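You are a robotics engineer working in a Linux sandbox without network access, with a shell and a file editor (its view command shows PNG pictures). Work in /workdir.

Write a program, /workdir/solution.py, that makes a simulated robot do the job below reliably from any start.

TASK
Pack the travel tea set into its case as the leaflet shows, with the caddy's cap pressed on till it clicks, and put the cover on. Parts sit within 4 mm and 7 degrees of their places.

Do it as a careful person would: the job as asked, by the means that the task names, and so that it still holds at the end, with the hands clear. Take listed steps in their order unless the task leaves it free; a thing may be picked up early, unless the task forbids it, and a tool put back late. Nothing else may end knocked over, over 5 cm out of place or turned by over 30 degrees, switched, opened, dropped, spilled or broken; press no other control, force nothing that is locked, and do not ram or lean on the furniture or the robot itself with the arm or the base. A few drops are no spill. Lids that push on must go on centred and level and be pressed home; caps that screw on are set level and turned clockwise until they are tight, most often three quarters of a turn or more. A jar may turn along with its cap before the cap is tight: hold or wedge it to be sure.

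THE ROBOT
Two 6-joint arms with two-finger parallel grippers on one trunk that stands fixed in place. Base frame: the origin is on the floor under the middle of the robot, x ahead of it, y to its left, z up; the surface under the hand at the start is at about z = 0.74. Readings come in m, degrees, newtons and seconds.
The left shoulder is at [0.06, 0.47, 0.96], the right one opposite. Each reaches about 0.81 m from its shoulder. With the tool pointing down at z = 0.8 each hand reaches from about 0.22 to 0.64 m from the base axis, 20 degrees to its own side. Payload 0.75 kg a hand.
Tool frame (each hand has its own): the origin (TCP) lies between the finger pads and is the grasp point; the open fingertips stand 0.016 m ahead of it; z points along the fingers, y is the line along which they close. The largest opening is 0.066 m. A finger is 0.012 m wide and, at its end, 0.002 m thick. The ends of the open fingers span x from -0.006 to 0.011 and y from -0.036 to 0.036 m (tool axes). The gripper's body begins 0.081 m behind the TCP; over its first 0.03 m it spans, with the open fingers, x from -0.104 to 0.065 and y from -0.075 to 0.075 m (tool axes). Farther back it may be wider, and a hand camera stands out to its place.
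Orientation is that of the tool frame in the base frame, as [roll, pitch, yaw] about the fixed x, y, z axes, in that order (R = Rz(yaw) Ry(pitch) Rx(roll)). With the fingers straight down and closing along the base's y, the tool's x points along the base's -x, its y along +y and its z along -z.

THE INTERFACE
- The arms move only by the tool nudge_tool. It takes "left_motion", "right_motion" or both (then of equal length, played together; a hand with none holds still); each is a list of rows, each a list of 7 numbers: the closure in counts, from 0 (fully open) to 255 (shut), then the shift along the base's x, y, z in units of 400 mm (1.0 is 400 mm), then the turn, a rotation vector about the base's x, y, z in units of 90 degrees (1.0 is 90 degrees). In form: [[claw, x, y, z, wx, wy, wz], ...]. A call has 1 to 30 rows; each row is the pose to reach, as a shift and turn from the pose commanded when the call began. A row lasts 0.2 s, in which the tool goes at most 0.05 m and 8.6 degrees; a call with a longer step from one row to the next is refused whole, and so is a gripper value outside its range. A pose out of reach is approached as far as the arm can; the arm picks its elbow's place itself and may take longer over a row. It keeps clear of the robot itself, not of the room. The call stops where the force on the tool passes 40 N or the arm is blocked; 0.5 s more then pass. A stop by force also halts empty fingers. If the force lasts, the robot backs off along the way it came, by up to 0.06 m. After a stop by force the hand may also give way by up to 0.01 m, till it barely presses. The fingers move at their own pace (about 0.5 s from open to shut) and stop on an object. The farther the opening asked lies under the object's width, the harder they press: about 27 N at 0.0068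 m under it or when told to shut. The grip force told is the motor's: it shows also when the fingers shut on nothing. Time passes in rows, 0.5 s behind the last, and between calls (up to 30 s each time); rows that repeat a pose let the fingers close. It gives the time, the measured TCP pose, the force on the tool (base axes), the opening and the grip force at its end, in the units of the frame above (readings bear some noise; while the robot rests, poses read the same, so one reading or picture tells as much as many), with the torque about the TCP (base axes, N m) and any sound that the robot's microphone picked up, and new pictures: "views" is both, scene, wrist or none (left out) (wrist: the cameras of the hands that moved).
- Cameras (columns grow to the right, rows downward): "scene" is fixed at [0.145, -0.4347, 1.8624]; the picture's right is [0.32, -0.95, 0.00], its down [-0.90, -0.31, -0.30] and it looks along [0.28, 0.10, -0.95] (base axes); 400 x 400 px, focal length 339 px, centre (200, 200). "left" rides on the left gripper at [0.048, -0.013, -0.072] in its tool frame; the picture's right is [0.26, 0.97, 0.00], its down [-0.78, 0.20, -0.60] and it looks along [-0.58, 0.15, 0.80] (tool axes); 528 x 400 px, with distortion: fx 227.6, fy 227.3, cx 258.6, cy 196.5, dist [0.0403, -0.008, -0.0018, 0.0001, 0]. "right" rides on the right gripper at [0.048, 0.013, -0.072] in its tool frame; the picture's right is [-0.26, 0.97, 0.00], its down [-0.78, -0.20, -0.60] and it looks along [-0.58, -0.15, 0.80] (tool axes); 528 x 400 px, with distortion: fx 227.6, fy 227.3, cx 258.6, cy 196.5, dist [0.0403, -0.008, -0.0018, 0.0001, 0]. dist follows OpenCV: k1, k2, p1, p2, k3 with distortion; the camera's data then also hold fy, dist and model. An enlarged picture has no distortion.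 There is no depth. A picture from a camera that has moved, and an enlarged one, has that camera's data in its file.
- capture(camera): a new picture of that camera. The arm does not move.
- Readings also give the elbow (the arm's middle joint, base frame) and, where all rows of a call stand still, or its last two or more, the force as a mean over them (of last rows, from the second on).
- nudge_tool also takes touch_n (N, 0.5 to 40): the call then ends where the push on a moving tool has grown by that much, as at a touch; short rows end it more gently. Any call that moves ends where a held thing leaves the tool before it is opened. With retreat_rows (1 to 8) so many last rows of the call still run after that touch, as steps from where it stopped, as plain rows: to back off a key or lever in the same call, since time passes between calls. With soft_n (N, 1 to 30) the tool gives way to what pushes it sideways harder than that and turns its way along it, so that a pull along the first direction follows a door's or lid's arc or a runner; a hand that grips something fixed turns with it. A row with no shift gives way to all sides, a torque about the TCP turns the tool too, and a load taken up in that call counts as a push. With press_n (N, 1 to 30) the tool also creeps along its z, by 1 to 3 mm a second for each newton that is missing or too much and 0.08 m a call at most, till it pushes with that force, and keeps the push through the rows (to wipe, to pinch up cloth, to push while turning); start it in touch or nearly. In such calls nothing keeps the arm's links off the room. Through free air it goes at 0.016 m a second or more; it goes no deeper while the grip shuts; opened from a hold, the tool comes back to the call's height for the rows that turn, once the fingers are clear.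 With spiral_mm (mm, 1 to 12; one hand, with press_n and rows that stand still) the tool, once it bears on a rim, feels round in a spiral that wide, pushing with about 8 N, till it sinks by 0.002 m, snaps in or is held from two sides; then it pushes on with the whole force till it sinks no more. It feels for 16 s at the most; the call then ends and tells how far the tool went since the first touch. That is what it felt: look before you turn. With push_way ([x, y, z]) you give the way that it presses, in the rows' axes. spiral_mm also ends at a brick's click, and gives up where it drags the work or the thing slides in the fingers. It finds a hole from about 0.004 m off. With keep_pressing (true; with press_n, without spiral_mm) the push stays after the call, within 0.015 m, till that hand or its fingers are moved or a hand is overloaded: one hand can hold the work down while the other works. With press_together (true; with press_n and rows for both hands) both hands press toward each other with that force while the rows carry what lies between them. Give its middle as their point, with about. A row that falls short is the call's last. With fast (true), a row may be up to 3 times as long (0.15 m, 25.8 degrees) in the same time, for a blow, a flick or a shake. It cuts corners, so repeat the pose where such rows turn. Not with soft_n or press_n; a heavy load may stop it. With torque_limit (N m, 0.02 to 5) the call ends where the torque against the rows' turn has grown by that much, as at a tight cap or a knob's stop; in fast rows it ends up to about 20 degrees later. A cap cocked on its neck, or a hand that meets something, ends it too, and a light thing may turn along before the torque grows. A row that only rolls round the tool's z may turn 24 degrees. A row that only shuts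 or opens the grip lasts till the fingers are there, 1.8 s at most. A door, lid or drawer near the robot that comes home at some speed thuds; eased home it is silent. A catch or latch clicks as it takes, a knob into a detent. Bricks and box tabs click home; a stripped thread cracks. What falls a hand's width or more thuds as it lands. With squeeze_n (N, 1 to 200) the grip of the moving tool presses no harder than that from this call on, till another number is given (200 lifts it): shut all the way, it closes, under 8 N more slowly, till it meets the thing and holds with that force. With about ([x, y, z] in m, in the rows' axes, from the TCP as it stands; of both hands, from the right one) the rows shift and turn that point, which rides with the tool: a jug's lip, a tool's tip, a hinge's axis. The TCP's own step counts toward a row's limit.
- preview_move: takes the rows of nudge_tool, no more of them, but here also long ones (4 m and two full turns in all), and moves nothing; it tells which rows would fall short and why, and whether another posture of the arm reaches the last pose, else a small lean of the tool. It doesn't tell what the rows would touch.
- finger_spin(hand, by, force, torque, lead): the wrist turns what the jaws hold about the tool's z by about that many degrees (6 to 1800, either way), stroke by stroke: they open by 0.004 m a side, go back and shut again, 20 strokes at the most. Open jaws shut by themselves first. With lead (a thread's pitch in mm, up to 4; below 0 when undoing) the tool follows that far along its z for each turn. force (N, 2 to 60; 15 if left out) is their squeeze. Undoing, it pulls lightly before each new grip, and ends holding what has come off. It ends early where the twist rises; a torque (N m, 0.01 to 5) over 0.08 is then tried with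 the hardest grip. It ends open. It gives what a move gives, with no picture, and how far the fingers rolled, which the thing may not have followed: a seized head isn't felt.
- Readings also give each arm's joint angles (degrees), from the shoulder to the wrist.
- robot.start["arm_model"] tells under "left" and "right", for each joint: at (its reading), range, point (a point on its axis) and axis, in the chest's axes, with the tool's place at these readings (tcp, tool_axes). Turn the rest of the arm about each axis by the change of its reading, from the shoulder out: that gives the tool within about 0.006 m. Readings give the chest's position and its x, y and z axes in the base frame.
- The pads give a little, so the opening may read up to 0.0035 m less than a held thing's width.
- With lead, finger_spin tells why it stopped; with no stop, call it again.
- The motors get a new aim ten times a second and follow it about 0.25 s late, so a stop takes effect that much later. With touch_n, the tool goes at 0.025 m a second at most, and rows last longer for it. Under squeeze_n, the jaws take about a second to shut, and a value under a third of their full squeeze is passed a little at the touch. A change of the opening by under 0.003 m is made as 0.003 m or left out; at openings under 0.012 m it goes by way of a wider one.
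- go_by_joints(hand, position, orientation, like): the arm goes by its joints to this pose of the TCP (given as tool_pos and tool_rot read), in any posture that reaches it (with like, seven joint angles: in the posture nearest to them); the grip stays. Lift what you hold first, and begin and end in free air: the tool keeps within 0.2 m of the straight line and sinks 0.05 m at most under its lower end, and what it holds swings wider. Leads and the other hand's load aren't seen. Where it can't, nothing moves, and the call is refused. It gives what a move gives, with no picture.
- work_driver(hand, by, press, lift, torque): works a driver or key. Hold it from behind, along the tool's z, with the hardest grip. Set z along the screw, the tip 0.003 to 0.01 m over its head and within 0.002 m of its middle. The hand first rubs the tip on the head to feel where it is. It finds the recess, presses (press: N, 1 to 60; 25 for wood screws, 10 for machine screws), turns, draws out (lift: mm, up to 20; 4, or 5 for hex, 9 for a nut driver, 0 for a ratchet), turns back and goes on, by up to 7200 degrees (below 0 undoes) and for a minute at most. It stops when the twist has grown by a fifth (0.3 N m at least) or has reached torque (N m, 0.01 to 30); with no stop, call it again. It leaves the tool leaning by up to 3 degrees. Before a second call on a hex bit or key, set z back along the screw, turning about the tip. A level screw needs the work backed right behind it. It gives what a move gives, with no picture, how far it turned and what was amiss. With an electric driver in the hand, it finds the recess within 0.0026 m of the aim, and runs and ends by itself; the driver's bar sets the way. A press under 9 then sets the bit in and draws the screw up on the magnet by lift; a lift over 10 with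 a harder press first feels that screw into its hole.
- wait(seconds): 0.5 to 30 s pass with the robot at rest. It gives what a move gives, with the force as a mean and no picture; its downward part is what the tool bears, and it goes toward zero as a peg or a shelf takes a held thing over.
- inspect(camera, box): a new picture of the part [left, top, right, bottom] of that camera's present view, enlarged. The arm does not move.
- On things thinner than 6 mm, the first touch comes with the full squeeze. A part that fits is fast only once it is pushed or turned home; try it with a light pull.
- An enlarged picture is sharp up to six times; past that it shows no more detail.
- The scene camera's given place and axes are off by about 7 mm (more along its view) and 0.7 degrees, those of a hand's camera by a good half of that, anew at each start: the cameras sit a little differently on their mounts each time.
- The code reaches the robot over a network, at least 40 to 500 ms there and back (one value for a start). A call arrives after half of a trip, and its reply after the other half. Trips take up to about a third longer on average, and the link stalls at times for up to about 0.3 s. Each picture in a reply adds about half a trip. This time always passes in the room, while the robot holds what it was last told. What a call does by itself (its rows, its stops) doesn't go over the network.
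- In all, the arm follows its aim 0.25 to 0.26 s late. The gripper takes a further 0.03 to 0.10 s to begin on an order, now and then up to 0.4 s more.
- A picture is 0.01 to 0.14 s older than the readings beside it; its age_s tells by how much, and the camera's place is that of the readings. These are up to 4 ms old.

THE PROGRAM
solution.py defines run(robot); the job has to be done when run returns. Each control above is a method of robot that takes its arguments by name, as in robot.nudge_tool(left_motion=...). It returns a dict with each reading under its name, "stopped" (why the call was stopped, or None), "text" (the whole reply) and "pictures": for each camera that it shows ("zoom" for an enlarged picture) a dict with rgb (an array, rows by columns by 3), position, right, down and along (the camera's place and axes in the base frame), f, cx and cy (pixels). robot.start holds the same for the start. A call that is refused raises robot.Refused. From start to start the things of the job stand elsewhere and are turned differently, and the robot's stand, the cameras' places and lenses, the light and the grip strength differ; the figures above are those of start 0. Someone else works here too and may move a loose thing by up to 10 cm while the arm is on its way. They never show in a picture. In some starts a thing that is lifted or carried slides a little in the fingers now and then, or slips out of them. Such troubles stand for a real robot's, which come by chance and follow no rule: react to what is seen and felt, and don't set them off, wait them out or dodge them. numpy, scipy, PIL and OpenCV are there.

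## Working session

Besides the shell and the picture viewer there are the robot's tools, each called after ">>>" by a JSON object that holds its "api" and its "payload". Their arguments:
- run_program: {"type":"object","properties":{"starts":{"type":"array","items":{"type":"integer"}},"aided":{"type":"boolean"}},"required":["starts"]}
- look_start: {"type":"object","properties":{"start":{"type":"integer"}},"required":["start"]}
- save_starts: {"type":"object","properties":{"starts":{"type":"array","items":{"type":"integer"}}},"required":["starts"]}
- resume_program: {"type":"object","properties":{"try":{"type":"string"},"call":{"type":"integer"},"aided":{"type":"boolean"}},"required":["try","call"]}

Start 0 reads:
clock: 0.0
left_tool_pos: [0.3494, 0.042, 0.9868]
left_tool_rot: [178.9, -0.8, 179.7]
left_contact_force: [-1.4, -0.2, -0.5]
left_wrist_torque: [-0.02, -0.02, 0.0]
left_grip_width: 0.066
left_grasp_force: 0.1
left_joint angles: [55.9, 35.3, 0.0, 51.5, 0.1, 94.5, 55.5]
left_elbow: [0.1849, 0.286, 1.17]
right_tool_pos: [0.3327, -0.3277, 1.0418]
right_tool_rot: [-179.5, -1.0, -179.9]
right_contact_force: [-0.5, -0.2, 0.3]
right_wrist_torque: [-0.02, 0.0, -0.02]
right_grip_width: 0.066
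right_grasp_force: 0.0
right_joint angles: [27.6, -8.8, 0.0, 103.5, 0.0, 86.5, 27.4]
right_elbow: [0.0709, -0.4639, 1.2659]
chest position: [-0.0001, -0.0001, 0.96]
chest axes: [[1.0, 0.0, 0.0], [0.0, 1.0, 0.0], [0.0, 0.0, 1.0]]
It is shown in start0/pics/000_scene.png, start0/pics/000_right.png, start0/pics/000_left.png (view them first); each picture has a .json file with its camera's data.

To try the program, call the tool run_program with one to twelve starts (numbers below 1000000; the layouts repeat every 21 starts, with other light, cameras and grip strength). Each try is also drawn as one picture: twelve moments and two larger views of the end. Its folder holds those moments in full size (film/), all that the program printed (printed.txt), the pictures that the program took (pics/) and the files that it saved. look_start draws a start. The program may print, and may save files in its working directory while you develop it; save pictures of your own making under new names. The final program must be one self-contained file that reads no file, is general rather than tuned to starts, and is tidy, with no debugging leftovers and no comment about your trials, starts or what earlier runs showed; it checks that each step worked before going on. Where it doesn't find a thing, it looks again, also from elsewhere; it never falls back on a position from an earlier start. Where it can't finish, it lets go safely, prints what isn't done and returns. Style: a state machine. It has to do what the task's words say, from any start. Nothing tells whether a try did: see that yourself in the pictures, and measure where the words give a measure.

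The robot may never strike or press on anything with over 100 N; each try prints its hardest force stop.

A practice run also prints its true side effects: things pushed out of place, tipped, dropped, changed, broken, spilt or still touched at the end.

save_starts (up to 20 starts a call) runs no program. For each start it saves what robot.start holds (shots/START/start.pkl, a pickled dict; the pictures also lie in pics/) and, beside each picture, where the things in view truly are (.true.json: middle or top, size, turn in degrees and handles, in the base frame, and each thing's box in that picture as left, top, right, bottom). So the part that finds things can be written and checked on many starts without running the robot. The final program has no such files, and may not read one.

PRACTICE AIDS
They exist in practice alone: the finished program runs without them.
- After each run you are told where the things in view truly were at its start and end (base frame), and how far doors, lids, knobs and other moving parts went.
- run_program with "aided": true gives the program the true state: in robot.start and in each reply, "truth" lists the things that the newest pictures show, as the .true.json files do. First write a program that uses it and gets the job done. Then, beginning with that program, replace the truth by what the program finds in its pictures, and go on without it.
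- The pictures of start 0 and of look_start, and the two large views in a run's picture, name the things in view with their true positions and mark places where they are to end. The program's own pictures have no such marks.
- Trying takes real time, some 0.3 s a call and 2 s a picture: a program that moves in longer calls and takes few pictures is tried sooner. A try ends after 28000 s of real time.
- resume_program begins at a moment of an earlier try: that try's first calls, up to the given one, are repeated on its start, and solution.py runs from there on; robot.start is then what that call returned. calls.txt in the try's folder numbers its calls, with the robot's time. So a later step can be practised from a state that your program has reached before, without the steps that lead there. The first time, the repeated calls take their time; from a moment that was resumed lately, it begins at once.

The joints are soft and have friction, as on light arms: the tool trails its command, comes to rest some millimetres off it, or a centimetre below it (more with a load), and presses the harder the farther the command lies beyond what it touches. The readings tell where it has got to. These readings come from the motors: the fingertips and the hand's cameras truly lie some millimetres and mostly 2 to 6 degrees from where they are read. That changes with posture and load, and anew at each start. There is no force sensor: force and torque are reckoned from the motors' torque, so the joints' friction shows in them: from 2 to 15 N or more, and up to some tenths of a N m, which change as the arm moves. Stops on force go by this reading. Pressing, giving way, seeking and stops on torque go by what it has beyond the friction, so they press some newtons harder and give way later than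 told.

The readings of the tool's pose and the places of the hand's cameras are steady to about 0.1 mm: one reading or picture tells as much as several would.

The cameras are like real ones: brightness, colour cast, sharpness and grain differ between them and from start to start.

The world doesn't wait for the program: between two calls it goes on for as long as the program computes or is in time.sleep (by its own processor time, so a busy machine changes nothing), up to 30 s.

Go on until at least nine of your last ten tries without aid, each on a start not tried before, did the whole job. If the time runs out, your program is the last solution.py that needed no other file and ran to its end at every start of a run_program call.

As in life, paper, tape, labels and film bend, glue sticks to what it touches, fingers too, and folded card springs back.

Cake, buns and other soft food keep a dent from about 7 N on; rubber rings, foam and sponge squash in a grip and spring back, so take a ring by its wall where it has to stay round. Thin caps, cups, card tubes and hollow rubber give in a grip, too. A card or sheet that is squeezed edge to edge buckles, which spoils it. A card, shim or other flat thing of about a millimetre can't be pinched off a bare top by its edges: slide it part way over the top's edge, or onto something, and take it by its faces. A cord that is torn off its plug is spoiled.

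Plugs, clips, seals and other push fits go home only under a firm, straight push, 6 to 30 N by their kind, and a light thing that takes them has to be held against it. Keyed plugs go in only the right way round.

```bash
cd /workdir; ls -laR . | head -50; cat start0/pics/*.json; nproc; free -g
```

```text
.:
total 16
drwxr-xr-x  4 agent agent 4096 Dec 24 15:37 .
drwxr-xr-x 22 root  root  4096 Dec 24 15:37 ..
drwxr-xr-x  2 agent agent 4096 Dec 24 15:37 pics
drwxr-xr-x  3 agent agent 4096 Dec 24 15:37 start0

./pics:
total 8
drwxr-xr-x 2 agent agent 4096 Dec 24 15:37 .
drwxr-xr-x 4 agent agent 4096 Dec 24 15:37 ..

./start0:
total 12
drwxr-xr-x 3 agent agent 4096 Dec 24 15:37 .
drwxr-xr-x 4 agent agent 4096 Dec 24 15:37 ..
drwxr-xr-x 2 agent agent 4096 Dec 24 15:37 pics

./start0/pics:
total 920
drwxr-xr-x 2 agent agent   4096 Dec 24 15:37 .
drwxr-xr-x 3 agent agent   4096 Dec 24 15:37 ..
-rw-r--r-- 1 agent agent    273 Jan  1  1970 000_left.json
-rw-r--r-- 1 agent agent 319547 Jan  1  1970 000_left.png
-rw-r--r-- 1 agent agent    277 Jan  1  1970 000_right.json
-rw-r--r-- 1 agent agent 326419 Jan  1  1970 000_right.png
-rw-r--r-- 1 agent agent    196 Jan  1  1970 000_scene.json
-rw-r--r-- 1 agent agent 267084 Jan  1  1970 000_scene.png
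{"position": [0.3021, 0.0289, 1.0594], "right": [-0.252, 0.9675, 0.022], "down": [0.7848, 0.191, 0.5896], "along": [0.5663, 0.1659, -0.8074], "f": 227.6, "cx": 258.6, "cy": 196.5, "fy": 227.3, "dist": [0.0403, -0.008, -0.0018, 0.0001, 0], "model": "radial", "age_s": 0.033}{"position": [0.2868, -0.3149, 1.1155], "right": [0.252, 0.9676, -0.0144], "down": [0.7863, -0.196, 0.5859], "along": [0.5641, -0.1589, -0.8102], "f": 227.6, "cx": 258.6, "cy": 196.5, "fy": 227.3, "dist": [0.0403, -0.008, -0.0018, 0.0001, 0], "model": "radial", "age_s": 0.026}{"position": [0.145, -0.4347, 1.8624], "right": [0.3207, -0.9472, 0.0], "down": [-0.9045, -0.3063, -0.2967], "along": [0.281, 0.0951, -0.955], "f": 339.1, "cx": 200.0, "cy": 200.0, "age_s": 0.039}2
               total        used        free      shared  buff/cache   available
Mem:               3           0           3           0           0           3
Swap:              0           0           0
```

View /workdir/start0/pics/000_scene.png

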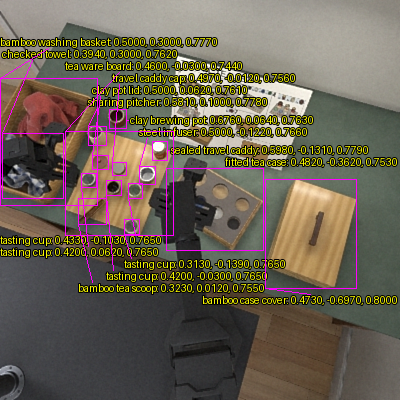

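View /workdir/start0/pics/000_right.png

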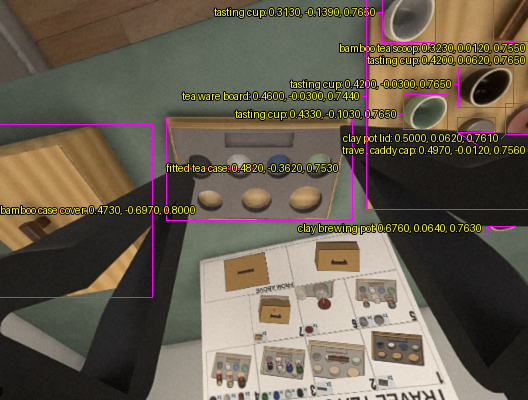

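View /workdir/start0/pics/000_left.png

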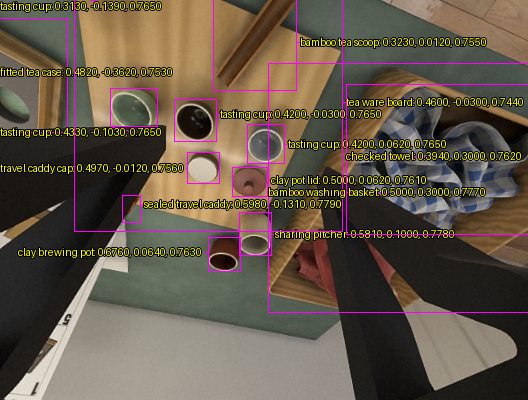

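>>> {"api": "save_starts", "payload": {"starts": [0,1,2,3,4,5,6,7,8,9,10]}}

```text
shots/0: start.pkl, pics/000_scene.true.json, pics/000_right.true.json, pics/000_left.true.json
shots/1: start.pkl, pics/000_scene.true.json, pics/000_right.true.json, pics/000_left.true.json
shots/2: start.pkl, pics/000_scene.true.json, pics/000_right.true.json, pics/000_left.true.json
shots/3: start.pkl, pics/000_scene.true.json, pics/000_right.true.json, pics/000_left.true.json
shots/4: start.pkl, pics/000_scene.true.json, pics/000_right.true.json, pics/000_left.true.json
shots/5: start.pkl, pics/000_scene.true.json, pics/000_right.true.json, pics/000_left.true.json
shots/6: start.pkl, pics/000_scene.true.json, pics/000_right.true.json, pics/000_left.true.json
shots/7: start.pkl, pics/000_scene.true.json, pics/000_right.true.json, pics/000_left.true.json
shots/8: start.pkl, pics/000_scene.true.json, pics/000_right.true.json, pics/000_left.true.json
shots/9: start.pkl, pics/000_scene.true.json, pics/000_right.true.json, pics/000_left.true.json
shots/10: start.pkl, pics/000_scene.true.json, pics/000_right.true.json, pics/000_left.true.json
```

>>> {"api": "look_start", "payload": {"start": 1}}

```text
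clock: 0.0
left_tool_pos: [0.3061, 0.1783, 1.0731]
left_tool_rot: [179.2, -0.7, 179.9]
left_contact_force: [-0.1, 0.1, -0.6]
left_wrist_torque: [0.03, 0.0, 0.0]
left_grip_width: 0.066
left_grasp_force: 0.0
left_joint angles: [49.8, 5.2, 0.0, 81.1, 0.1, 94.9, 49.6]
left_elbow: [0.1161, 0.404, 1.2529]
right_tool_pos: [0.3416, -0.0827, 0.9866]
right_tool_rot: [-178.9, -0.8, -179.6]
right_contact_force: [-0.2, 0.7, 1.1]
right_wrist_torque: [-0.01, 0.0, 0.02]
right_grip_width: 0.066
right_grasp_force: 0.1
right_joint angles: [53.9, 25.8, 0.0, 67.6, 0.1, 88.0, 53.5]
right_elbow: [0.169, -0.3209, 1.204]
chest position: [0.0001, -0.0001, 0.9599]
chest axes: [[1.0, 0.0004, 0.0], [-0.0004, 1.0, 0.0], [0.0, 0.0, 1.0]]
pictures: runs/002_start1/pics/000_scene.png, runs/002_start1/pics/000_right.png, runs/002_start1/pics/000_left.png
```

>>> {"api": "save_starts", "payload": {"starts": [11,12,13,14,15,16,17,18,19,20]}}

```text
shots/11: start.pkl, pics/000_scene.true.json, pics/000_right.true.json, pics/000_left.true.json
shots/12: start.pkl, pics/000_scene.true.json, pics/000_right.true.json, pics/000_left.true.json
shots/13: start.pkl, pics/000_scene.true.json, pics/000_right.true.json, pics/000_left.true.json
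shots/14: start.pkl, pics/000_scene.true.json, pics/000_right.true.json, pics/000_left.true.json
shots/15: start.pkl, pics/000_scene.true.json, pics/000_right.true.json, pics/000_left.true.json
shots/16: start.pkl, pics/000_scene.true.json, pics/000_right.true.json, pics/000_left.true.json
shots/17: start.pkl, pics/000_scene.true.json, pics/000_right.true.json, pics/000_left.true.json
shots/18: start.pkl, pics/000_scene.true.json, pics/000_right.true.json, pics/000_left.true.json
shots/19: start.pkl, pics/000_scene.true.json, pics/000_right.true.json, pics/000_left.true.json
shots/20: start.pkl, pics/000_scene.true.json, pics/000_right.true.json, pics/000_left.true.json
```

```bash
cd /workdir; ls -R shots/0; cat shots/0/pics/000_scene.true.json; python3 -c "
import pickle
d=pickle.load(open('shots/0/start.pkl','rb'))
for k,v in d.items():
    if k=='pictures':
        for c,p in v.items(): print(c,{a:(b if a!='rgb' else b.shape) for a,b in p.items()})
    else: print(k,':',v)
"; pip list 2>/dev/null; python3 --version
```

```text
shots/0:
pics
start.pkl

shots/0/pics:
000_left.json
000_left.png
000_left.true.json
000_right.json
000_right.png
000_right.true.json
000_scene.json
000_scene.png
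000_scene.true.json
{"time_s": 0.0, "things": [{"name": "fitted tea case", "centre": [0.482, -0.362, 0.753], "size": [0.292, 0.202, 0.027], "yaw": -105.0, "tilt": 0, "foot_top_z": [0.74, 0.767], "box": [166, 168, 263, 250]}, {"name": "clay brewing pot", "centre": [0.676, 0.064, 0.763], "size": [0.06, 0.06, 0.046], "yaw": 24.0, "tilt": 0, "foot_top_z": [0.74, 0.786], "box": [109, 109, 126, 128]}, {"name": "sharing pitcher", "centre": [0.581, 0.1, 0.778], "size": [0.054, 0.054, 0.06], "yaw": -126.0, "tilt": 0, "foot_top_z": [0.748, 0.808], "box": [88, 126, 106, 145]}, {"name": "sealed travel caddy", "centre": [0.598, -0.131, 0.779], "size": [0.045, 0.045, 0.063], "yaw": 46.0, "tilt": 0, "foot_top_z": [0.748, 0.811], "box": [152, 141, 167, 160]}, {"name": "tasting cup", "centre": [0.433, -0.103, 0.765], "size": [0.047, 0.047, 0.034], "yaw": 92.0, "tilt": 0, "foot_top_z": [0.748, 0.782], "box": [128, 183, 142, 198]}, {"name": "tasting cup", "centre": [0.42, 0.062, 0.765], "size": [0.047, 0.047, 0.034], "yaw": -90.0, "tilt": 0, "foot_top_z": [0.748, 0.782], "box": [81, 173, 96, 187]}, {"name": "tasting cup", "centre": [0.313, -0.139, 0.765], "size": [0.047, 0.047, 0.034], "yaw": -67.0, "tilt": 0, "foot_top_z": [0.748, 0.782], "box": [124, 219, 139, 234]}, {"name": "tasting cup", "centre": [0.42, -0.03, 0.765], "size": [0.047, 0.047, 0.034], "yaw": -90.0, "tilt": 0, "foot_top_z": [0.748, 0.782], "box": [106, 180, 121, 195]}, {"name": "steel infuser", "centre": [0.5, -0.122, 0.766], "size": [0.054, 0.054, 0.037], "yaw": -90.0, "tilt": 0, "foot_top_z": [0.748, 0.785], "box": [139, 166, 155, 184]}, {"name": "clay pot lid", "centre": [0.5, 0.062, 0.761], "size": [0.055, 0.055, 0.027], "yaw": -90.0, "tilt": 0, "foot_top_z": [0.748, 0.775], "box": [92, 155, 108, 169]}, {"name": "bamboo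 tea scoop", "centre": [0.323, 0.012, 0.755], "size": [0.106, 0.022, 0.015], "yaw": -25.0, "tilt": 0, "foot_top_z": [0.748, 0.763], "box": [78, 198, 106, 224]}, {"name": "bamboo case cover", "centre": [0.473, -0.697, 0.8], "size": [0.29, 0.2, 0.12], "yaw": 178.0, "tilt": 0, "foot_top_z": [0.74, 0.86], "handles": [[0.473, -0.697, 0.853]], "box": [265, 179, 356, 288]}, {"name": "travel caddy cap", "centre": [0.497, -0.012, 0.756], "size": [0.046, 0.046, 0.016], "yaw": -4.0, "tilt": 0, "foot_top_z": [0.748, 0.764], "box": [112, 162, 126, 175]}, {"name": "tea ware board", "centre": [0.46, -0.03, 0.744], "size": [0.28, 0.32, 0.008], "yaw": -90.0, "tilt": 0, "foot_top_z": [0.74, 0.748], "box": [65, 131, 173, 235]}, {"name": "checked towel", "centre": [0.394, 0.3, 0.762], "corners": [[0.303, 0.192, 0.76], [0.483, 0.193, 0.767], [0.502, 0.415, 0.76], [0.302, 0.4, 0.757]], "top_z": 0.797, "own_corners": [[0.302, 0.399, 0.771], [0.302, 0.193, 0.774], [0.489, 0.206, 0.746], [0.5, 0.417, 0.746]], "lies_open": 0.36, "box": [2, 133, 63, 198]}, {"name": "bamboo washing basket", "centre": [0.5, 0.3, 0.777], "size": [0.28, 0.41, 0.075], "yaw": -90.0, "tilt": 0, "foot_top_z": [0.74, 0.815], "box": [0, 78, 97, 205]}]}stopped : None
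text : clock: 0.0
left_tool_pos: [0.3494, 0.042, 0.9868]
left_tool_rot: [178.9, -0.8, 179.7]
left_contact_force: [-1.4, -0.2, -0.5]
left_wrist_torque: [-0.02, -0.02, 0.0]
left_grip_width: 0.066
left_grasp_force: 0.1
left_joint angles: [55.9, 35.3, 0.0, 51.5, 0.1, 94.5, 55.5]
left_elbow: [0.1849, 0.286, 1.17]
right_tool_pos: [0.3327, -0.3277, 1.0418]
right_tool_rot: [-179.5, -1.0, -179.9]
right_contact_force: [-0.5, -0.2, 0.3]
right_wrist_torque: [-0.02, 0.0, -0.02]
right_grip_width: 0.066
right_grasp_force: 0.0
right_joint angles: [27.6, -8.8, 0.0, 103.5, 0.0, 86.5, 27.4]
right_elbow: [0.0709, -0.4639, 1.2659]
chest position: [-0.0001, -0.0001, 0.96]
chest axes: [[1.0, 0.0, 0.0], [0.0, 1.0, 0.0], [0.0, 0.0, 1.0]]
clock : 0.0
left_tool_pos : [0.3494, 0.042, 0.9868]
left_tool_rot : [178.9, -0.8, 179.7]
left_contact_force : [-1.4, -0.2, -0.5]
left_wrist_torque : [-0.02, -0.02, 0.0]
left_grip_width : 0.066
left_grasp_force : 0.1
left_joint angles : [55.9, 35.3, 0.0, 51.5, 0.1, 94.5, 55.5]
left_elbow : [0.1849, 0.286, 1.17]
right_tool_pos : [0.3327, -0.3277, 1.0418]
right_tool_rot : [-179.5, -1.0, -179.9]
right_contact_force : [-0.5, -0.2, 0.3]
right_wrist_torque : [-0.02, 0.0, -0.02]
right_grip_width : 0.066
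right_grasp_force : 0.0
right_joint angles : [27.6, -8.8, 0.0, 103.5, 0.0, 86.5, 27.4]
right_elbow : [0.0709, -0.4639, 1.2659]
chest position : [-0.0001, -0.0001, 0.96]
chest axes : [[1.0, 0.0, 0.0], [0.0, 1.0, 0.0], [0.0, 0.0, 1.0]]
scene {'position': array([ 0.145 , -0.4347,  1.8624]), 'right': array([ 0.3207, -0.9472,  0.    ]), 'down': array([-0.9045, -0.3063, -0.2967]), 'along': array([ 0.281 ,  0.0951, -0.955 ]), 'f': 339.1, 'cx': 200.0, 'cy': 200.0, 'age_s': 0.039, 'rgb': (400, 400, 3)}
right {'position': array([ 0.2868, -0.3149,  1.1155]), 'right': array([ 0.252 ,  0.9676, -0.0144]), 'down': array([ 0.7863, -0.196 ,  0.5859]), 'along': array([ 0.5641, -0.1589, -0.8102]), 'f': 227.6, 'cx': 258.6, 'cy': 196.5, 'fy': 227.3, 'dist': array([ 0.0403, -0.008 , -0.0018,  0.0001,  0.    ]), 'model': 'radial', 'age_s': 0.026, 'rgb': (400, 528, 3)}
left {'position': array([0.3021, 0.0289, 1.0594]), 'right': array([-0.252 ,  0.9675,  0.022 ]), 'down': array([0.7848, 0.191 , 0.5896]), 'along': array([ 0.5663,  0.1659, -0.8074]), 'f': 227.6, 'cx': 258.6, 'cy': 196.5, 'fy': 227.3, 'dist': array([ 0.0403, -0.008 , -0.0018,  0.0001,  0.    ]), 'model': 'radial', 'age_s': 0.033, 'rgb': (400, 528, 3)}
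arm_model : {'left': {'at': [55.89, 35.35, 0.0, 51.55, 0.06, 94.53, 55.53], 'range': [[-175.0, 175.0], [-104.0, 70.0], [0.0, 0.0], [2.0, 178.0], [-175.0, 175.0], [-105.0, 126.0], [-175.0, 175.0]], 'point': [[0.06, 0.47, -0.0481], [0.06, 0.47, 0.0], [0.06, 0.47, 0.0], [0.1846, 0.2861, 0.2103], [0.2965, 0.1207, 0.2211], [0.3525, 0.0381, 0.2265], [0.351, 0.0401, 0.1218]], 'axis': [[0.0, 0.0, -1.0], [0.828, 0.5608, 0.0], [0.0, 0.0, 0.0], [0.828, 0.5608, 0.0], [-0.5599, 0.8268, -0.0542], [0.828, 0.5607, -0.0011], [0.0148, -0.02, 0.9997]], 'slides': [False, False, False, False, False, False, False], 'tcp': [0.3496, 0.042, 0.0268], 'tool_axes': [[-0.9999, 0.0055, 0.0142], [0.0058, 0.9998, 0.0199], [-0.0141, 0.02, -0.9997]]}, 'right': {'at': [27.61, -8.84, 0.0, 103.48, -0.02, 86.52, 27.43], 'range': [[-175.0, 175.0], [-104.0, 70.0], [0.0, 0.0], [2.0, 178.0], [-175.0, 175.0], [-105.0, 126.0], [-175.0, 175.0]], 'point': [[0.06, -0.47, -0.048], [0.06, -0.47, 0.0], [0.06, -0.47, 0.0], [0.0713, -0.4641, 0.3056], [0.2479, -0.3717, 0.2894], [0.3362, -0.3255, 0.2814], [0.3344, -0.3265, 0.1766]], 'axis': [[0.0, 0.0, 1.0], [-0.4634, 0.8861, 0.0], [0.0, 0.0, 0.0], [-0.4634, 0.8861, 0.0], [0.8832, 0.4619, -0.0808], [-0.4634, 0.8861, -0.0003], [-0.0177, -0.0096, -0.9998]], 'slides': [False, False, False, False, False, False, False], 'tcp': [0.3328, -0.3275, 0.0817], 'tool_axes': [[-0.9999, -0.0023, 0.017], [-0.0025, 1.0, -0.0096], [-0.0169, -0.0096, -0.9998]]}}
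Python 3.13.15
```

```bash
cd /workdir; python3 -c "
import numpy, scipy, cv2, PIL; print(numpy.__version__, scipy.__version__, cv2.__version__, PIL.__version__)
import importlib
for m in ['sklearn','skimage','torch','matplotlib','numba','mujoco']:
    try: importlib.import_module(m); print(m,'yes')
    except Exception as e: print(m,'no')
"; which gcc cc g++; mkdir -p tools out; cat > tools/mont.py <<'E'
import sys, pickle, numpy as np, cv2
def mont(ims, cols):
    h=max(i.shape[0] for i in ims); w=max(i.shape[1] for i in ims)
    rows=(len(ims)+cols-1)//cols
    M=np.zeros((rows*h,cols*w,3),np.uint8)
    for k,i in enumerate(ims):
        M[(k//cols)*h:(k//cols)*h+i.shape[0],(k%cols)*w:(k%cols)*w+i.shape[1]]=i
    return M
def save(fn,rgb): cv2.imwrite(fn,np.ascontiguousarray(rgb[...,::-1]))
E
python3 -c "
import sys; sys.path.insert(0,'tools')
from mont import *
ims=[]
for s in range(21):
    d=pickle.load(open(f'shots/{s}/start.pkl','rb'))
    im=d['pictures']['scene']['rgb'].copy(); cv2.putText(im,str(s),(5,390),0,0.8,(255,255,0),2)
    ims.append(im)
save('out/m1.png',mont(ims[:12],4)); save('out/m2.png',mont(ims[12:],4))
"
```

```text
2.3.5 1.16.1 4.12.0 12.3.0
sklearn no
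skimage no
torch no
matplotlib no
numba no
mujoco yeswhich: no gcc in (/usr/local/sbin:/usr/local/bin:/usr/sbin:/usr/bin:/sbin:/bin)
which: no cc in (/usr/local/sbin:/usr/local/bin:/usr/sbin:/usr/bin:/sbin:/bin)
which: no g++ in (/usr/local/sbin:/usr/local/bin:/usr/sbin:/usr/bin:/sbin:/bin)
```

View /workdir/out/m1.png

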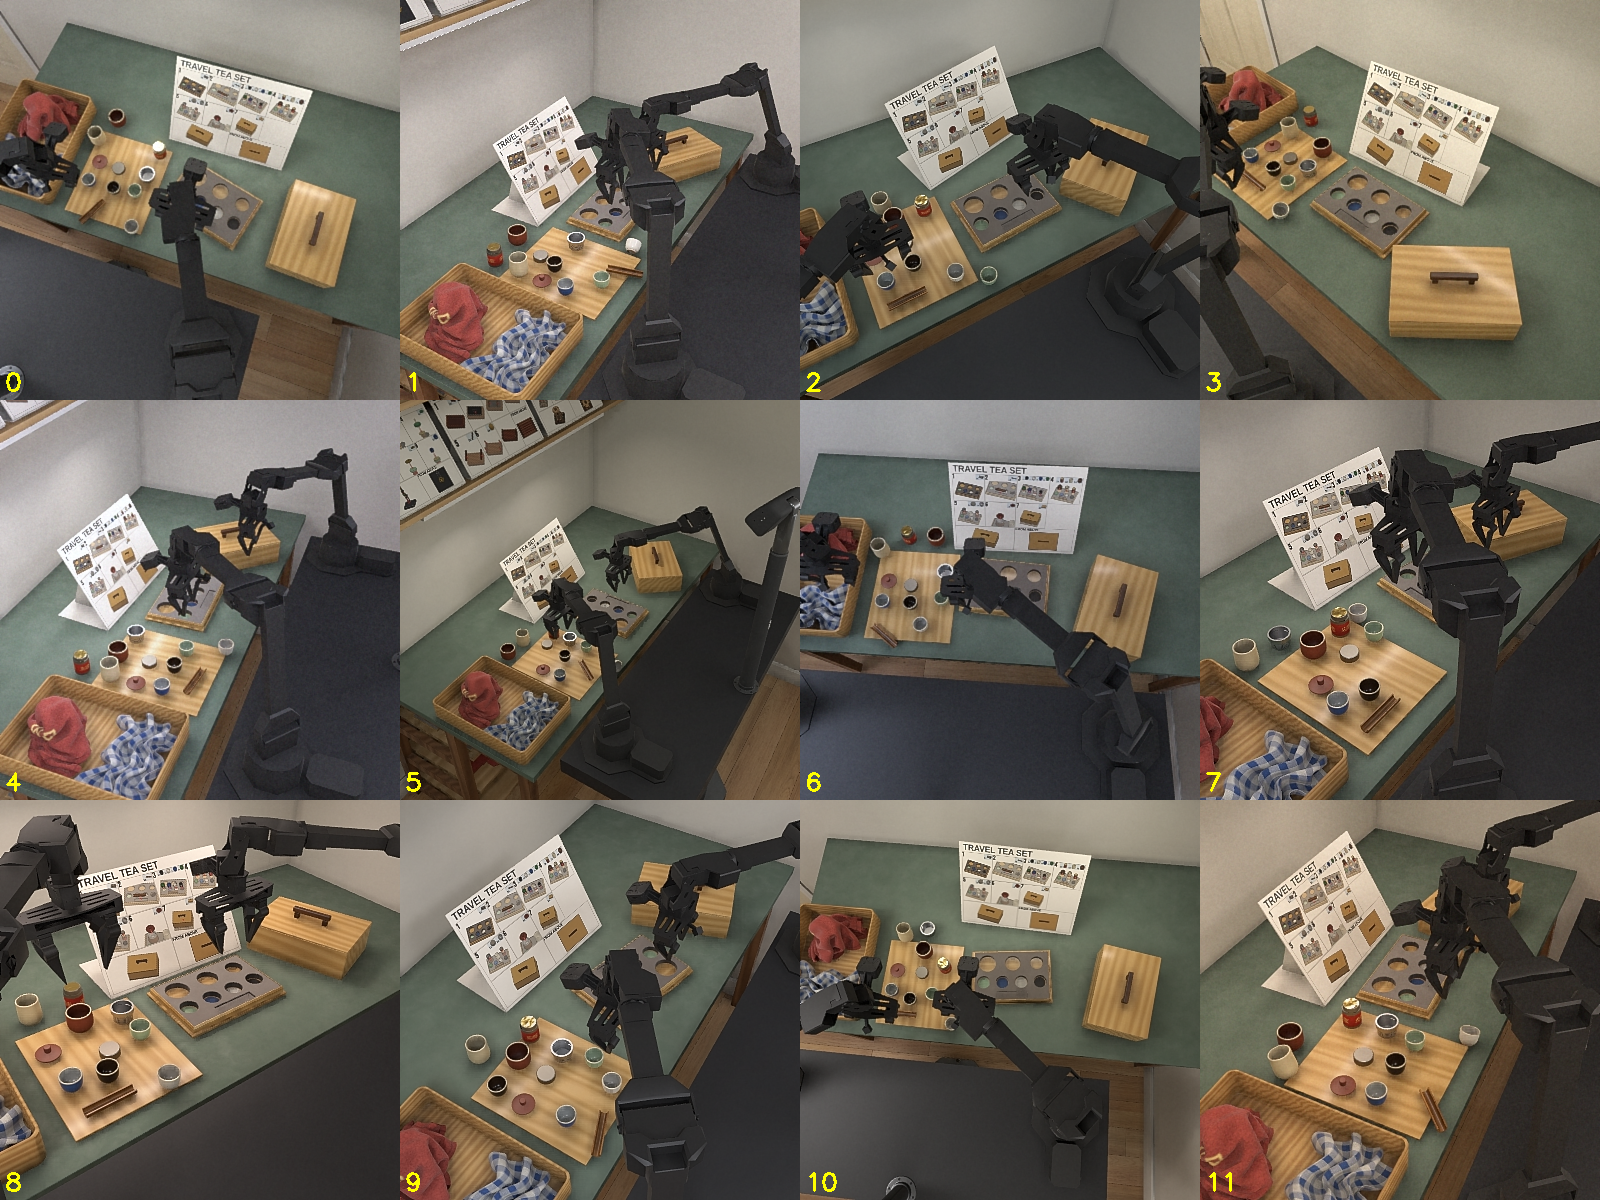

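View /workdir/out/m2.png

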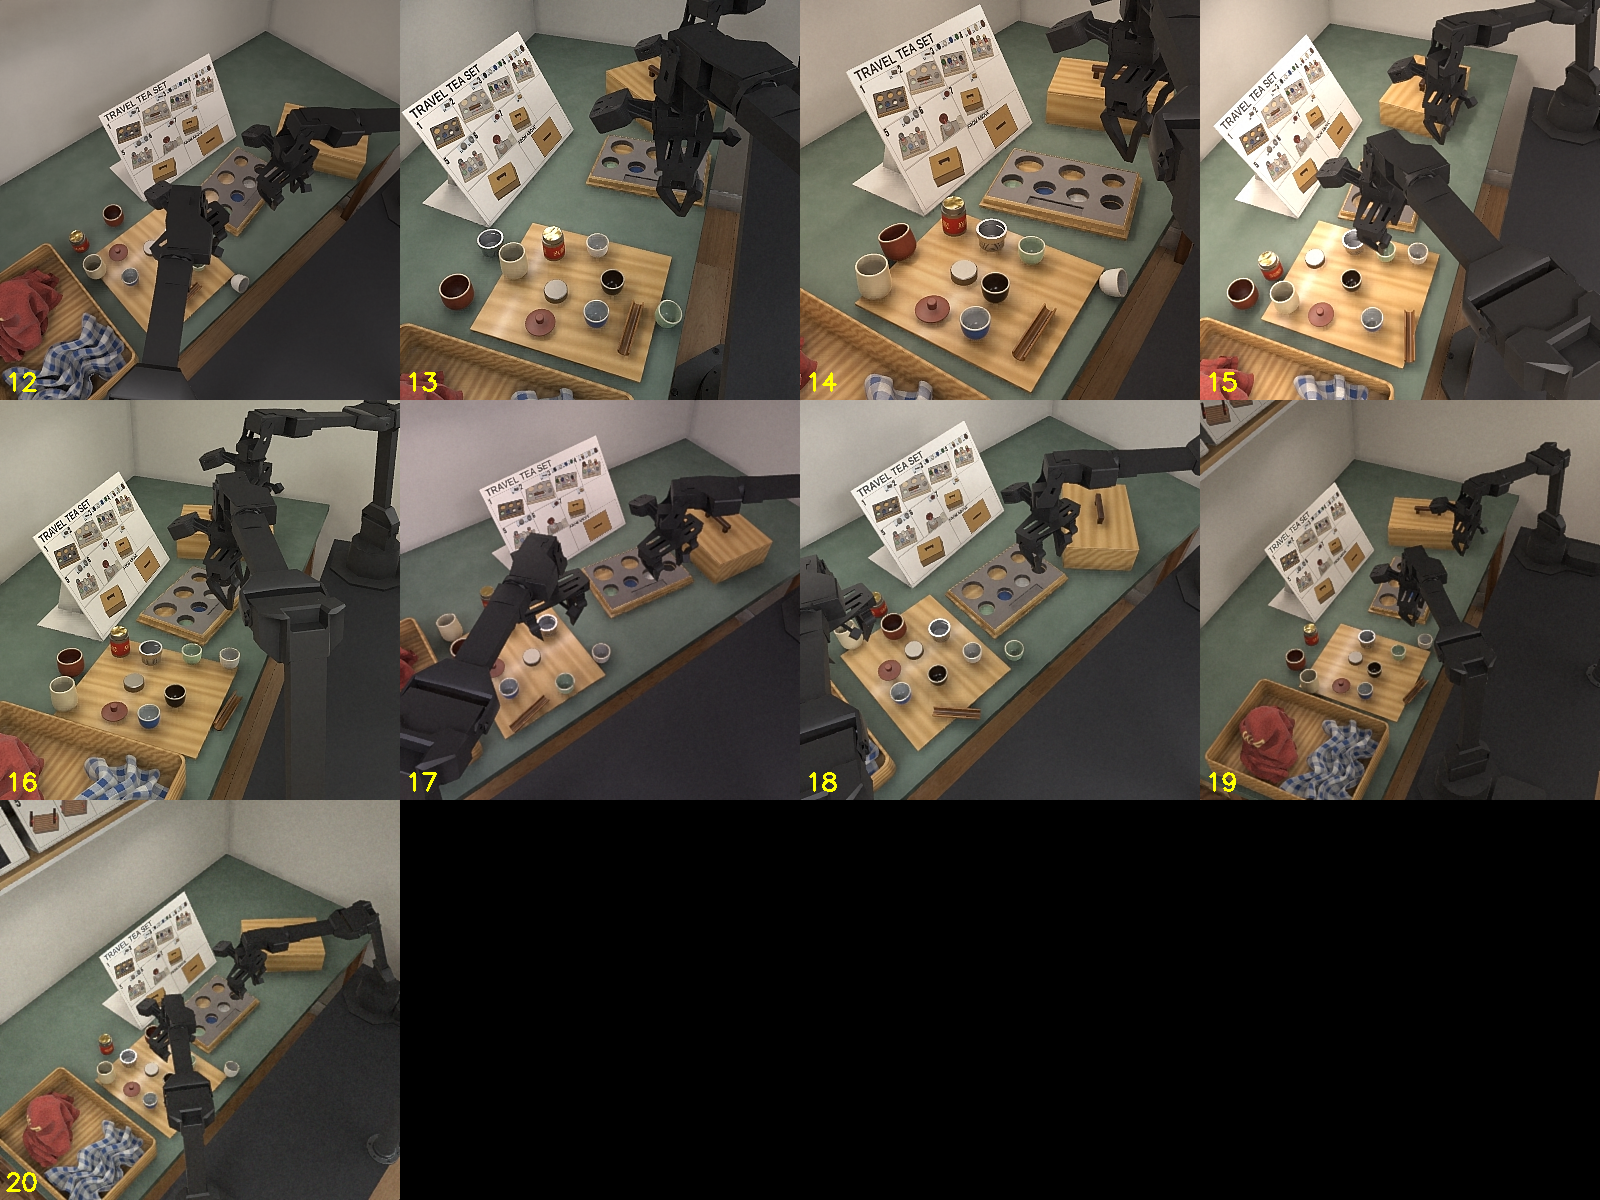

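```bash
cd /workdir; cat > tools/truth.py <<'E'
import json,glob
def truth(s):
    T=[]
    for c in ['scene','left','right']:
        for t in json.load(open(f'/workdir/shots/{s}/pics/000_{c}.true.json'))['things']:
            if not any(u['name']==t['name'] and u['centre']==t['centre'] for u in T): T.append(t)
    return T
E
python3 -c "
import sys; sys.path.insert(0,'tools')
from truth import *
from collections import defaultdict
D=defaultdict(list)
for s in range(21):
    for t in truth(s): D[t['name']].append((s,t))
for n,l in D.items():
    if n in('checked towel',): continue
    print(n, l[0][1].get('size'))
    print('  ', ' | '.join(f\"{s}:{t['centre'][0]:.3f},{t['centre'][1]:.3f},{t['centre'][2]:.3f} y{t.get('yaw',0):.0f}\"+(f\" T{t['tilt']}\" if t.get('tilt') else '') for s,t in l))
    print('   sizes',set(tuple(t.get('size',())) for s,t in l))
"
cat > solution.py <<'E'
def run(robot):
    for box in ([160,45,320,175],[165,50,245,110],[235,65,315,125],[165,95,245,155],[225,110,305,170]):
        robot.inspect(camera='scene', box=box)
    r=robot.inspect(camera='right', box=[160,110,360,230])
    print({k:v for k,v in r.items() if k!='pictures'})
    print({k:(v if k!='rgb' else v.shape) for k,v in r['pictures']['zoom'].items()})
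E
```

```text
fitted tea case [0.292, 0.202, 0.027]
   0:0.482,-0.362,0.753 y-105 | 1:0.495,-0.157,0.753 y-91 | 2:0.480,-0.354,0.753 y-86 | 3:0.567,-0.213,0.753 y-89 | 4:0.508,-0.169,0.753 y-88 | 5:0.465,-0.171,0.753 y0 | 6:0.505,-0.137,0.753 y-93 | 7:0.475,-0.103,0.753 y171 | 8:0.504,-0.164,0.753 y-90 | 9:0.474,-0.210,0.753 y76 | 10:0.514,-0.263,0.753 y-84 | 11:0.524,-0.156,0.753 y-88 | 12:0.502,-0.188,0.753 y-80 | 13:0.407,-0.239,0.753 y-178 | 14:0.462,-0.147,0.753 y-167 | 15:0.491,-0.148,0.753 y-85 | 16:0.479,-0.276,0.753 y-99 | 17:0.518,-0.242,0.753 y-97 | 18:0.490,-0.145,0.753 y-90 | 19:0.473,-0.210,0.753 y-85 | 20:0.499,-0.145,0.753 y-91
   sizes {(0.292, 0.202, 0.027)}
clay brewing pot [0.06, 0.06, 0.046]
   0:0.676,0.064,0.763 y24 | 1:0.678,0.139,0.763 y75 | 2:0.580,-0.030,0.771 y-90 | 3:0.640,0.062,0.771 y-141 | 4:0.595,0.181,0.771 y164 | 5:0.669,0.265,0.763 y-90 | 6:0.674,0.120,0.763 y-159 | 7:0.580,0.270,0.771 y-90 | 8:0.580,0.170,0.771 y-90 | 9:0.580,0.170,0.771 y-90 | 10:0.576,0.065,0.771 y-90 | 11:0.675,0.198,0.763 y-104 | 12:0.677,0.170,0.763 y-9 | 13:0.673,0.257,0.763 y155 | 14:0.625,0.172,0.769 y120 T19 | 15:0.677,0.278,0.763 y-23 | 16:0.659,0.071,0.763 y-121 | 17:0.551,0.294,0.771 y-180 | 18:0.580,0.170,0.771 y-90 | 19:0.670,0.235,0.763 y29 | 20:0.576,0.074,0.771 y-100
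   sizes {(0.06, 0.06, 0.046)}
sharing pitcher [0.054, 0.054, 0.06]
   0:0.581,0.100,0.778 y-126 | 1:0.580,0.262,0.778 y-90 | 2:0.652,-0.014,0.770 y-96 | 3:0.630,0.212,0.778 y-90 | 4:0.580,0.262,0.778 y-90 | 5:0.666,0.175,0.770 y-61 | 6:0.610,0.303,0.778 y-147 | 7:0.679,0.386,0.770 y-147 | 8:0.676,0.252,0.770 y112 | 9:0.678,0.205,0.770 y-24 | 10:0.637,0.148,0.774 y-148 T14 | 11:0.638,0.277,0.774 y-85 T15 | 12:0.567,0.306,0.778 y4 | 13:0.596,0.166,0.778 y-80 | 14:0.597,0.264,0.778 y-53 | 15:0.580,0.262,0.778 y-90 | 16:0.609,0.176,0.778 y135 | 17:0.641,0.295,0.774 y148 T14 | 18:0.635,0.265,0.775 y-158 T18 | 19:0.583,0.300,0.778 y4 | 20:0.591,0.279,0.778 y-20
   sizes {(0.054, 0.054, 0.06)}
sealed travel caddy [0.045, 0.045, 0.063]
   0:0.598,-0.131,0.779 y46 | 1:0.675,0.254,0.771 y175 | 2:0.580,-0.122,0.779 y-90 | 3:0.724,0.216,0.771 y-85 | 4:0.676,0.256,0.771 y-121 | 5:0.580,0.078,0.779 y-90 | 6:0.673,0.217,0.771 y-109 | 7:0.580,0.178,0.779 y-90 | 8:0.664,0.147,0.771 y-158 | 9:0.601,0.093,0.779 y-128 | 10:0.523,-0.017,0.779 y-176 | 11:0.580,0.078,0.779 y-90 | 12:0.670,0.294,0.771 y111 | 13:0.539,0.098,0.779 y0 | 14:0.579,0.069,0.779 y-87 | 15:0.654,0.199,0.771 y0 | 16:0.580,-0.022,0.779 y-90 | 17:0.678,0.164,0.771 y-124 | 18:0.672,0.162,0.771 y58 | 19:0.675,0.130,0.771 y142 | 20:0.677,0.197,0.771 y-111
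   sizes {(0.045, 0.045, 0.063)}
tasting cup [0.047, 0.047, 0.034]
   0:0.433,-0.103,0.765 y92 | 0:0.420,0.062,0.765 y-90 | 0:0.313,-0.139,0.765 y-67 | 0:0.420,-0.030,0.765 y-90 | 1:0.348,0.188,0.765 y116 | 1:0.420,0.262,0.765 y-90 | 1:0.343,0.006,0.760 y-150 T64 | 1:0.499,0.198,0.765 y-89 | 2:0.292,-0.198,0.757 y-115 | 2:0.404,0.052,0.765 y140 | 2:0.340,-0.122,0.765 y-90 | 2:0.420,-0.030,0.765 y-90 | 3:0.470,0.028,0.765 y-90 | 3:0.470,0.212,0.765 y-90 | 3:0.388,-0.034,0.761 y-163 T21 | 3:0.480,0.110,0.765 y-72 | 4:0.413,0.091,0.765 y30 | 4:0.420,0.262,0.765 y-90 | 4:0.304,0.042,0.765 y-174 | 4:0.420,0.170,0.765 y-90 | 5:0.420,0.078,0.765 y-90 | 5:0.420,0.262,0.765 y-90 | 5:0.275,0.101,0.760 y110 T64 | 5:0.463,0.167,0.765 y8 | 6:0.442,0.071,0.765 y151 | 6:0.420,0.262,0.765 y-90 | 6:0.349,0.126,0.765 y-79 | 6:0.420,0.170,0.765 y-90 | 7:0.501,0.146,0.765 y47 | 7:0.420,0.362,0.765 y-90 | 7:0.582,0.110,0.757 y-107 | 7:0.392,0.294,0.765 y103 | 8:0.472,0.076,0.765 y-153 | 8:0.420,0.262,0.765 y-90 | 8:0.316,0.102,0.765 y-65 | 8:0.400,0.193,0.765 y-91 | 9:0.420,0.078,0.765 y-90 | 9:0.392,0.244,0.765 y-59 | 9:0.348,0.117,0.765 y-92 | 9:0.573,0.261,0.765 y8 | 10:0.416,0.011,0.765 y163 | 10:0.417,0.158,0.765 y-90 | 10:0.315,-0.072,0.765 y-145 | 10:0.390,0.088,0.765 y-83 | 11:0.411,0.087,0.765 y-85 | 11:0.420,0.262,0.765 y-90 | 11:0.307,0.012,0.760 y-14 T18 | 11:0.420,0.170,0.765 y-90 | 12:0.388,0.087,0.765 y179 | 12:0.482,0.251,0.765 y-7 | 12:0.274,0.043,0.760 y64 T65 | 12:0.393,0.170,0.765 y177 | 13:0.283,0.181,0.761 y93 T18 | 13:0.405,0.224,0.765 y121 | 13:0.453,0.068,0.765 y-125 | 13:0.397,0.148,0.765 y26 | 14:0.419,0.062,0.765 y-87 | 14:0.411,0.245,0.765 y-87 | 14:0.274,0.046,0.760 y-88 T65 | 14:0.425,0.169,0.765 y-5 | 15:0.420,0.078,0.765 y-90 | 15:0.389,0.245,0.765 y-173 | 15:0.347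,0.060,0.765 y132 | 15:0.465,0.175,0.765 y50 | 16:0.409,-0.050,0.765 y-49 | 16:0.420,0.162,0.765 y-90 | 16:0.322,-0.066,0.765 y-151 | 16:0.393,0.089,0.765 y-130 | 17:0.327,0.131,0.765 y159 | 17:0.393,0.247,0.765 y-98 | 17:0.349,0.009,0.757 y10 | 17:0.569,0.163,0.765 y46 | 18:0.324,-0.004,0.757 y51 | 18:0.420,0.262,0.765 y-90 | 18:0.387,0.076,0.765 y16 | 18:0.397,0.174,0.765 y107 | 19:0.386,0.091,0.765 y-125 | 19:0.420,0.262,0.765 y-90 | 19:0.328,0.010,0.757 y70 | 19:0.427,0.181,0.765 y57 | 20:0.420,0.078,0.765 y-90 | 20:0.420,0.262,0.765 y-90 | 20:0.298,0.015,0.761 y-68 T19 | 20:0.420,0.170,0.765 y-90
   sizes {(0.047, 0.047, 0.034)}
steel infuser [0.054, 0.054, 0.037]
   0:0.500,-0.122,0.766 y-90 | 1:0.500,0.078,0.766 y-90 | 2:0.585,0.069,0.766 y-144 | 3:0.550,0.028,0.766 y-90 | 4:0.583,0.083,0.766 y-166 | 5:0.500,0.078,0.766 y-90 | 6:0.536,0.069,0.766 y-122 | 7:0.671,0.292,0.758 y-163 | 8:0.550,0.078,0.766 y-20 | 9:0.499,0.100,0.766 y-15 | 10:0.664,0.066,0.758 y-171 | 11:0.490,0.071,0.766 y167 | 12:0.501,0.079,0.766 y-89 | 13:0.671,0.124,0.758 y-94 | 14:0.499,0.065,0.766 y-87 | 15:0.500,0.078,0.766 y-90 | 16:0.500,-0.022,0.766 y-90 | 17:0.500,0.078,0.766 y-90 | 18:0.492,0.092,0.766 y120 | 19:0.500,0.078,0.766 y-90 | 20:0.579,0.191,0.766 y-144
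   sizes {(0.054, 0.054, 0.037)}
clay pot lid [0.055, 0.055, 0.027]
   0:0.500,0.062,0.761 y-90 | 1:0.500,0.262,0.761 y-90 | 2:0.500,0.062,0.761 y-90 | 3:0.550,0.212,0.761 y-90 | 4:0.500,0.262,0.761 y-90 | 5:0.500,0.262,0.761 y-90 | 6:0.500,0.262,0.761 y-90 | 7:0.494,0.337,0.761 y145 | 8:0.533,0.266,0.761 y-39 | 9:0.500,0.262,0.761 y-90 | 10:0.497,0.158,0.761 y-90 | 11:0.500,0.262,0.761 y-90 | 12:0.573,0.229,0.761 y91 | 13:0.500,0.262,0.761 y-90 | 14:0.491,0.249,0.761 y-87 | 15:0.500,0.262,0.761 y-90 | 16:0.500,0.162,0.761 y-90 | 17:0.476,0.251,0.761 y-171 | 18:0.497,0.245,0.761 y28 | 19:0.500,0.262,0.761 y-90 | 20:0.500,0.262,0.761 y-90
   sizes {(0.055, 0.055, 0.027)}
bamboo tea scoop [0.106, 0.022, 0.015]
   0:0.323,0.012,0.755 y-25 | 1:0.314,0.113,0.755 y13 | 2:0.340,0.020,0.755 y-90 | 3:0.412,0.133,0.755 y-91 | 4:0.347,0.194,0.755 y-97 | 5:0.360,0.175,0.755 y146 | 6:0.309,0.243,0.755 y54 | 7:0.340,0.320,0.755 y-90 | 8:0.340,0.220,0.755 y-90 | 9:0.310,0.233,0.755 y111 | 10:0.337,0.117,0.755 y-90 | 11:0.303,0.237,0.755 y-46 | 12:0.341,0.177,0.755 y-86 | 13:0.340,0.220,0.755 y-90 | 14:0.333,0.200,0.755 y-87 | 15:0.308,0.245,0.755 y108 | 16:0.282,0.071,0.749 y83 T42 | 17:0.317,0.236,0.755 y-78 | 18:0.303,0.199,0.755 y42 | 19:0.289,0.191,0.752 y-103 T18 | 20:0.317,0.202,0.755 y38
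   sizes {(0.106, 0.022, 0.015)}
bamboo case cover [0.29, 0.2, 0.12]
   0:0.473,-0.697,0.800 y178 | 1:0.440,-0.528,0.800 y-120 | 2:0.451,-0.704,0.800 y-54 | 3:0.492,-0.561,0.800 y129 | 4:0.451,-0.509,0.800 y42 | 5:0.437,-0.543,0.800 y-52 | 6:0.443,-0.489,0.800 y-16 | 7:0.475,-0.451,0.800 y-117 | 8:0.537,-0.520,0.800 y-160 | 9:0.482,-0.553,0.800 y17 | 10:0.480,-0.651,0.800 y170 | 11:0.483,-0.489,0.800 y-98 | 12:0.435,-0.522,0.800 y-151 | 13:0.454,-0.545,0.800 y140 | 14:0.523,-0.518,0.800 y-162 | 15:0.498,-0.524,0.800 y-95 | 16:0.515,-0.625,0.800 y-165 | 17:0.491,-0.534,0.800 y-7 | 18:0.456,-0.489,0.800 y-47 | 19:0.527,-0.551,0.800 y16 | 20:0.483,-0.547,0.800 y-139
   sizes {(0.29, 0.2, 0.12)}
travel caddy cap [0.046, 0.046, 0.016]
   0:0.497,-0.012,0.756 y-4 | 1:0.564,0.177,0.756 y79 | 2:0.500,-0.030,0.756 y-90 | 3:0.550,0.120,0.756 y-90 | 4:0.500,0.170,0.756 y-90 | 5:0.569,0.141,0.756 y-93 | 6:0.488,0.183,0.756 y-67 | 7:0.508,0.227,0.756 y-98 | 8:0.464,0.157,0.756 y94 | 9:0.500,0.170,0.756 y-90 | 10:0.496,0.066,0.756 y-90 | 11:0.500,0.170,0.756 y-90 | 12:0.519,0.152,0.756 y-126 | 13:0.498,0.191,0.756 y1 | 14:0.495,0.157,0.756 y-87 | 15:0.574,0.141,0.756 y-177 | 16:0.500,0.070,0.756 y-90 | 17:0.447,0.158,0.756 y171 | 18:0.500,0.170,0.756 y-90 | 19:0.506,0.152,0.756 y131 | 20:0.500,0.170,0.756 y-90
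   sizes {(0.046, 0.046, 0.016)}
tea ware board [0.28, 0.32, 0.008]
   0:0.460,-0.030,0.744 y-90 | 1:0.460,0.170,0.744 y-90 | 2:0.460,-0.030,0.744 y-90 | 3:0.510,0.120,0.744 y-90 | 4:0.460,0.170,0.744 y-90 | 5:0.460,0.170,0.744 y-90 | 6:0.460,0.170,0.744 y-90 | 7:0.460,0.270,0.744 y-90 | 8:0.460,0.170,0.744 y-90 | 9:0.460,0.170,0.744 y-90 | 10:0.456,0.066,0.744 y-90 | 11:0.460,0.170,0.744 y-90 | 12:0.460,0.170,0.744 y-89 | 13:0.460,0.170,0.744 y-90 | 14:0.455,0.155,0.744 y-87 | 15:0.460,0.170,0.744 y-90 | 16:0.460,0.070,0.744 y-90 | 17:0.460,0.170,0.744 y-90 | 18:0.460,0.170,0.744 y-90 | 19:0.460,0.170,0.744 y-90 | 20:0.460,0.170,0.744 y-90
   sizes {(0.28, 0.32, 0.008)}
bamboo washing basket [0.28, 0.41, 0.075]
   0:0.500,0.300,0.777 y-90 | 2:0.500,0.300,0.777 y-90 | 4:0.500,0.500,0.777 y-90 | 5:0.500,0.500,0.777 y-90 | 6:0.500,0.500,0.777 y-90 | 8:0.500,0.500,0.777 y-90 | 15:0.500,0.500,0.777 y-90 | 18:0.500,0.500,0.777 y-90 | 20:0.500,0.500,0.777 y-90
   sizes {(0.28, 0.41, 0.075)}
```

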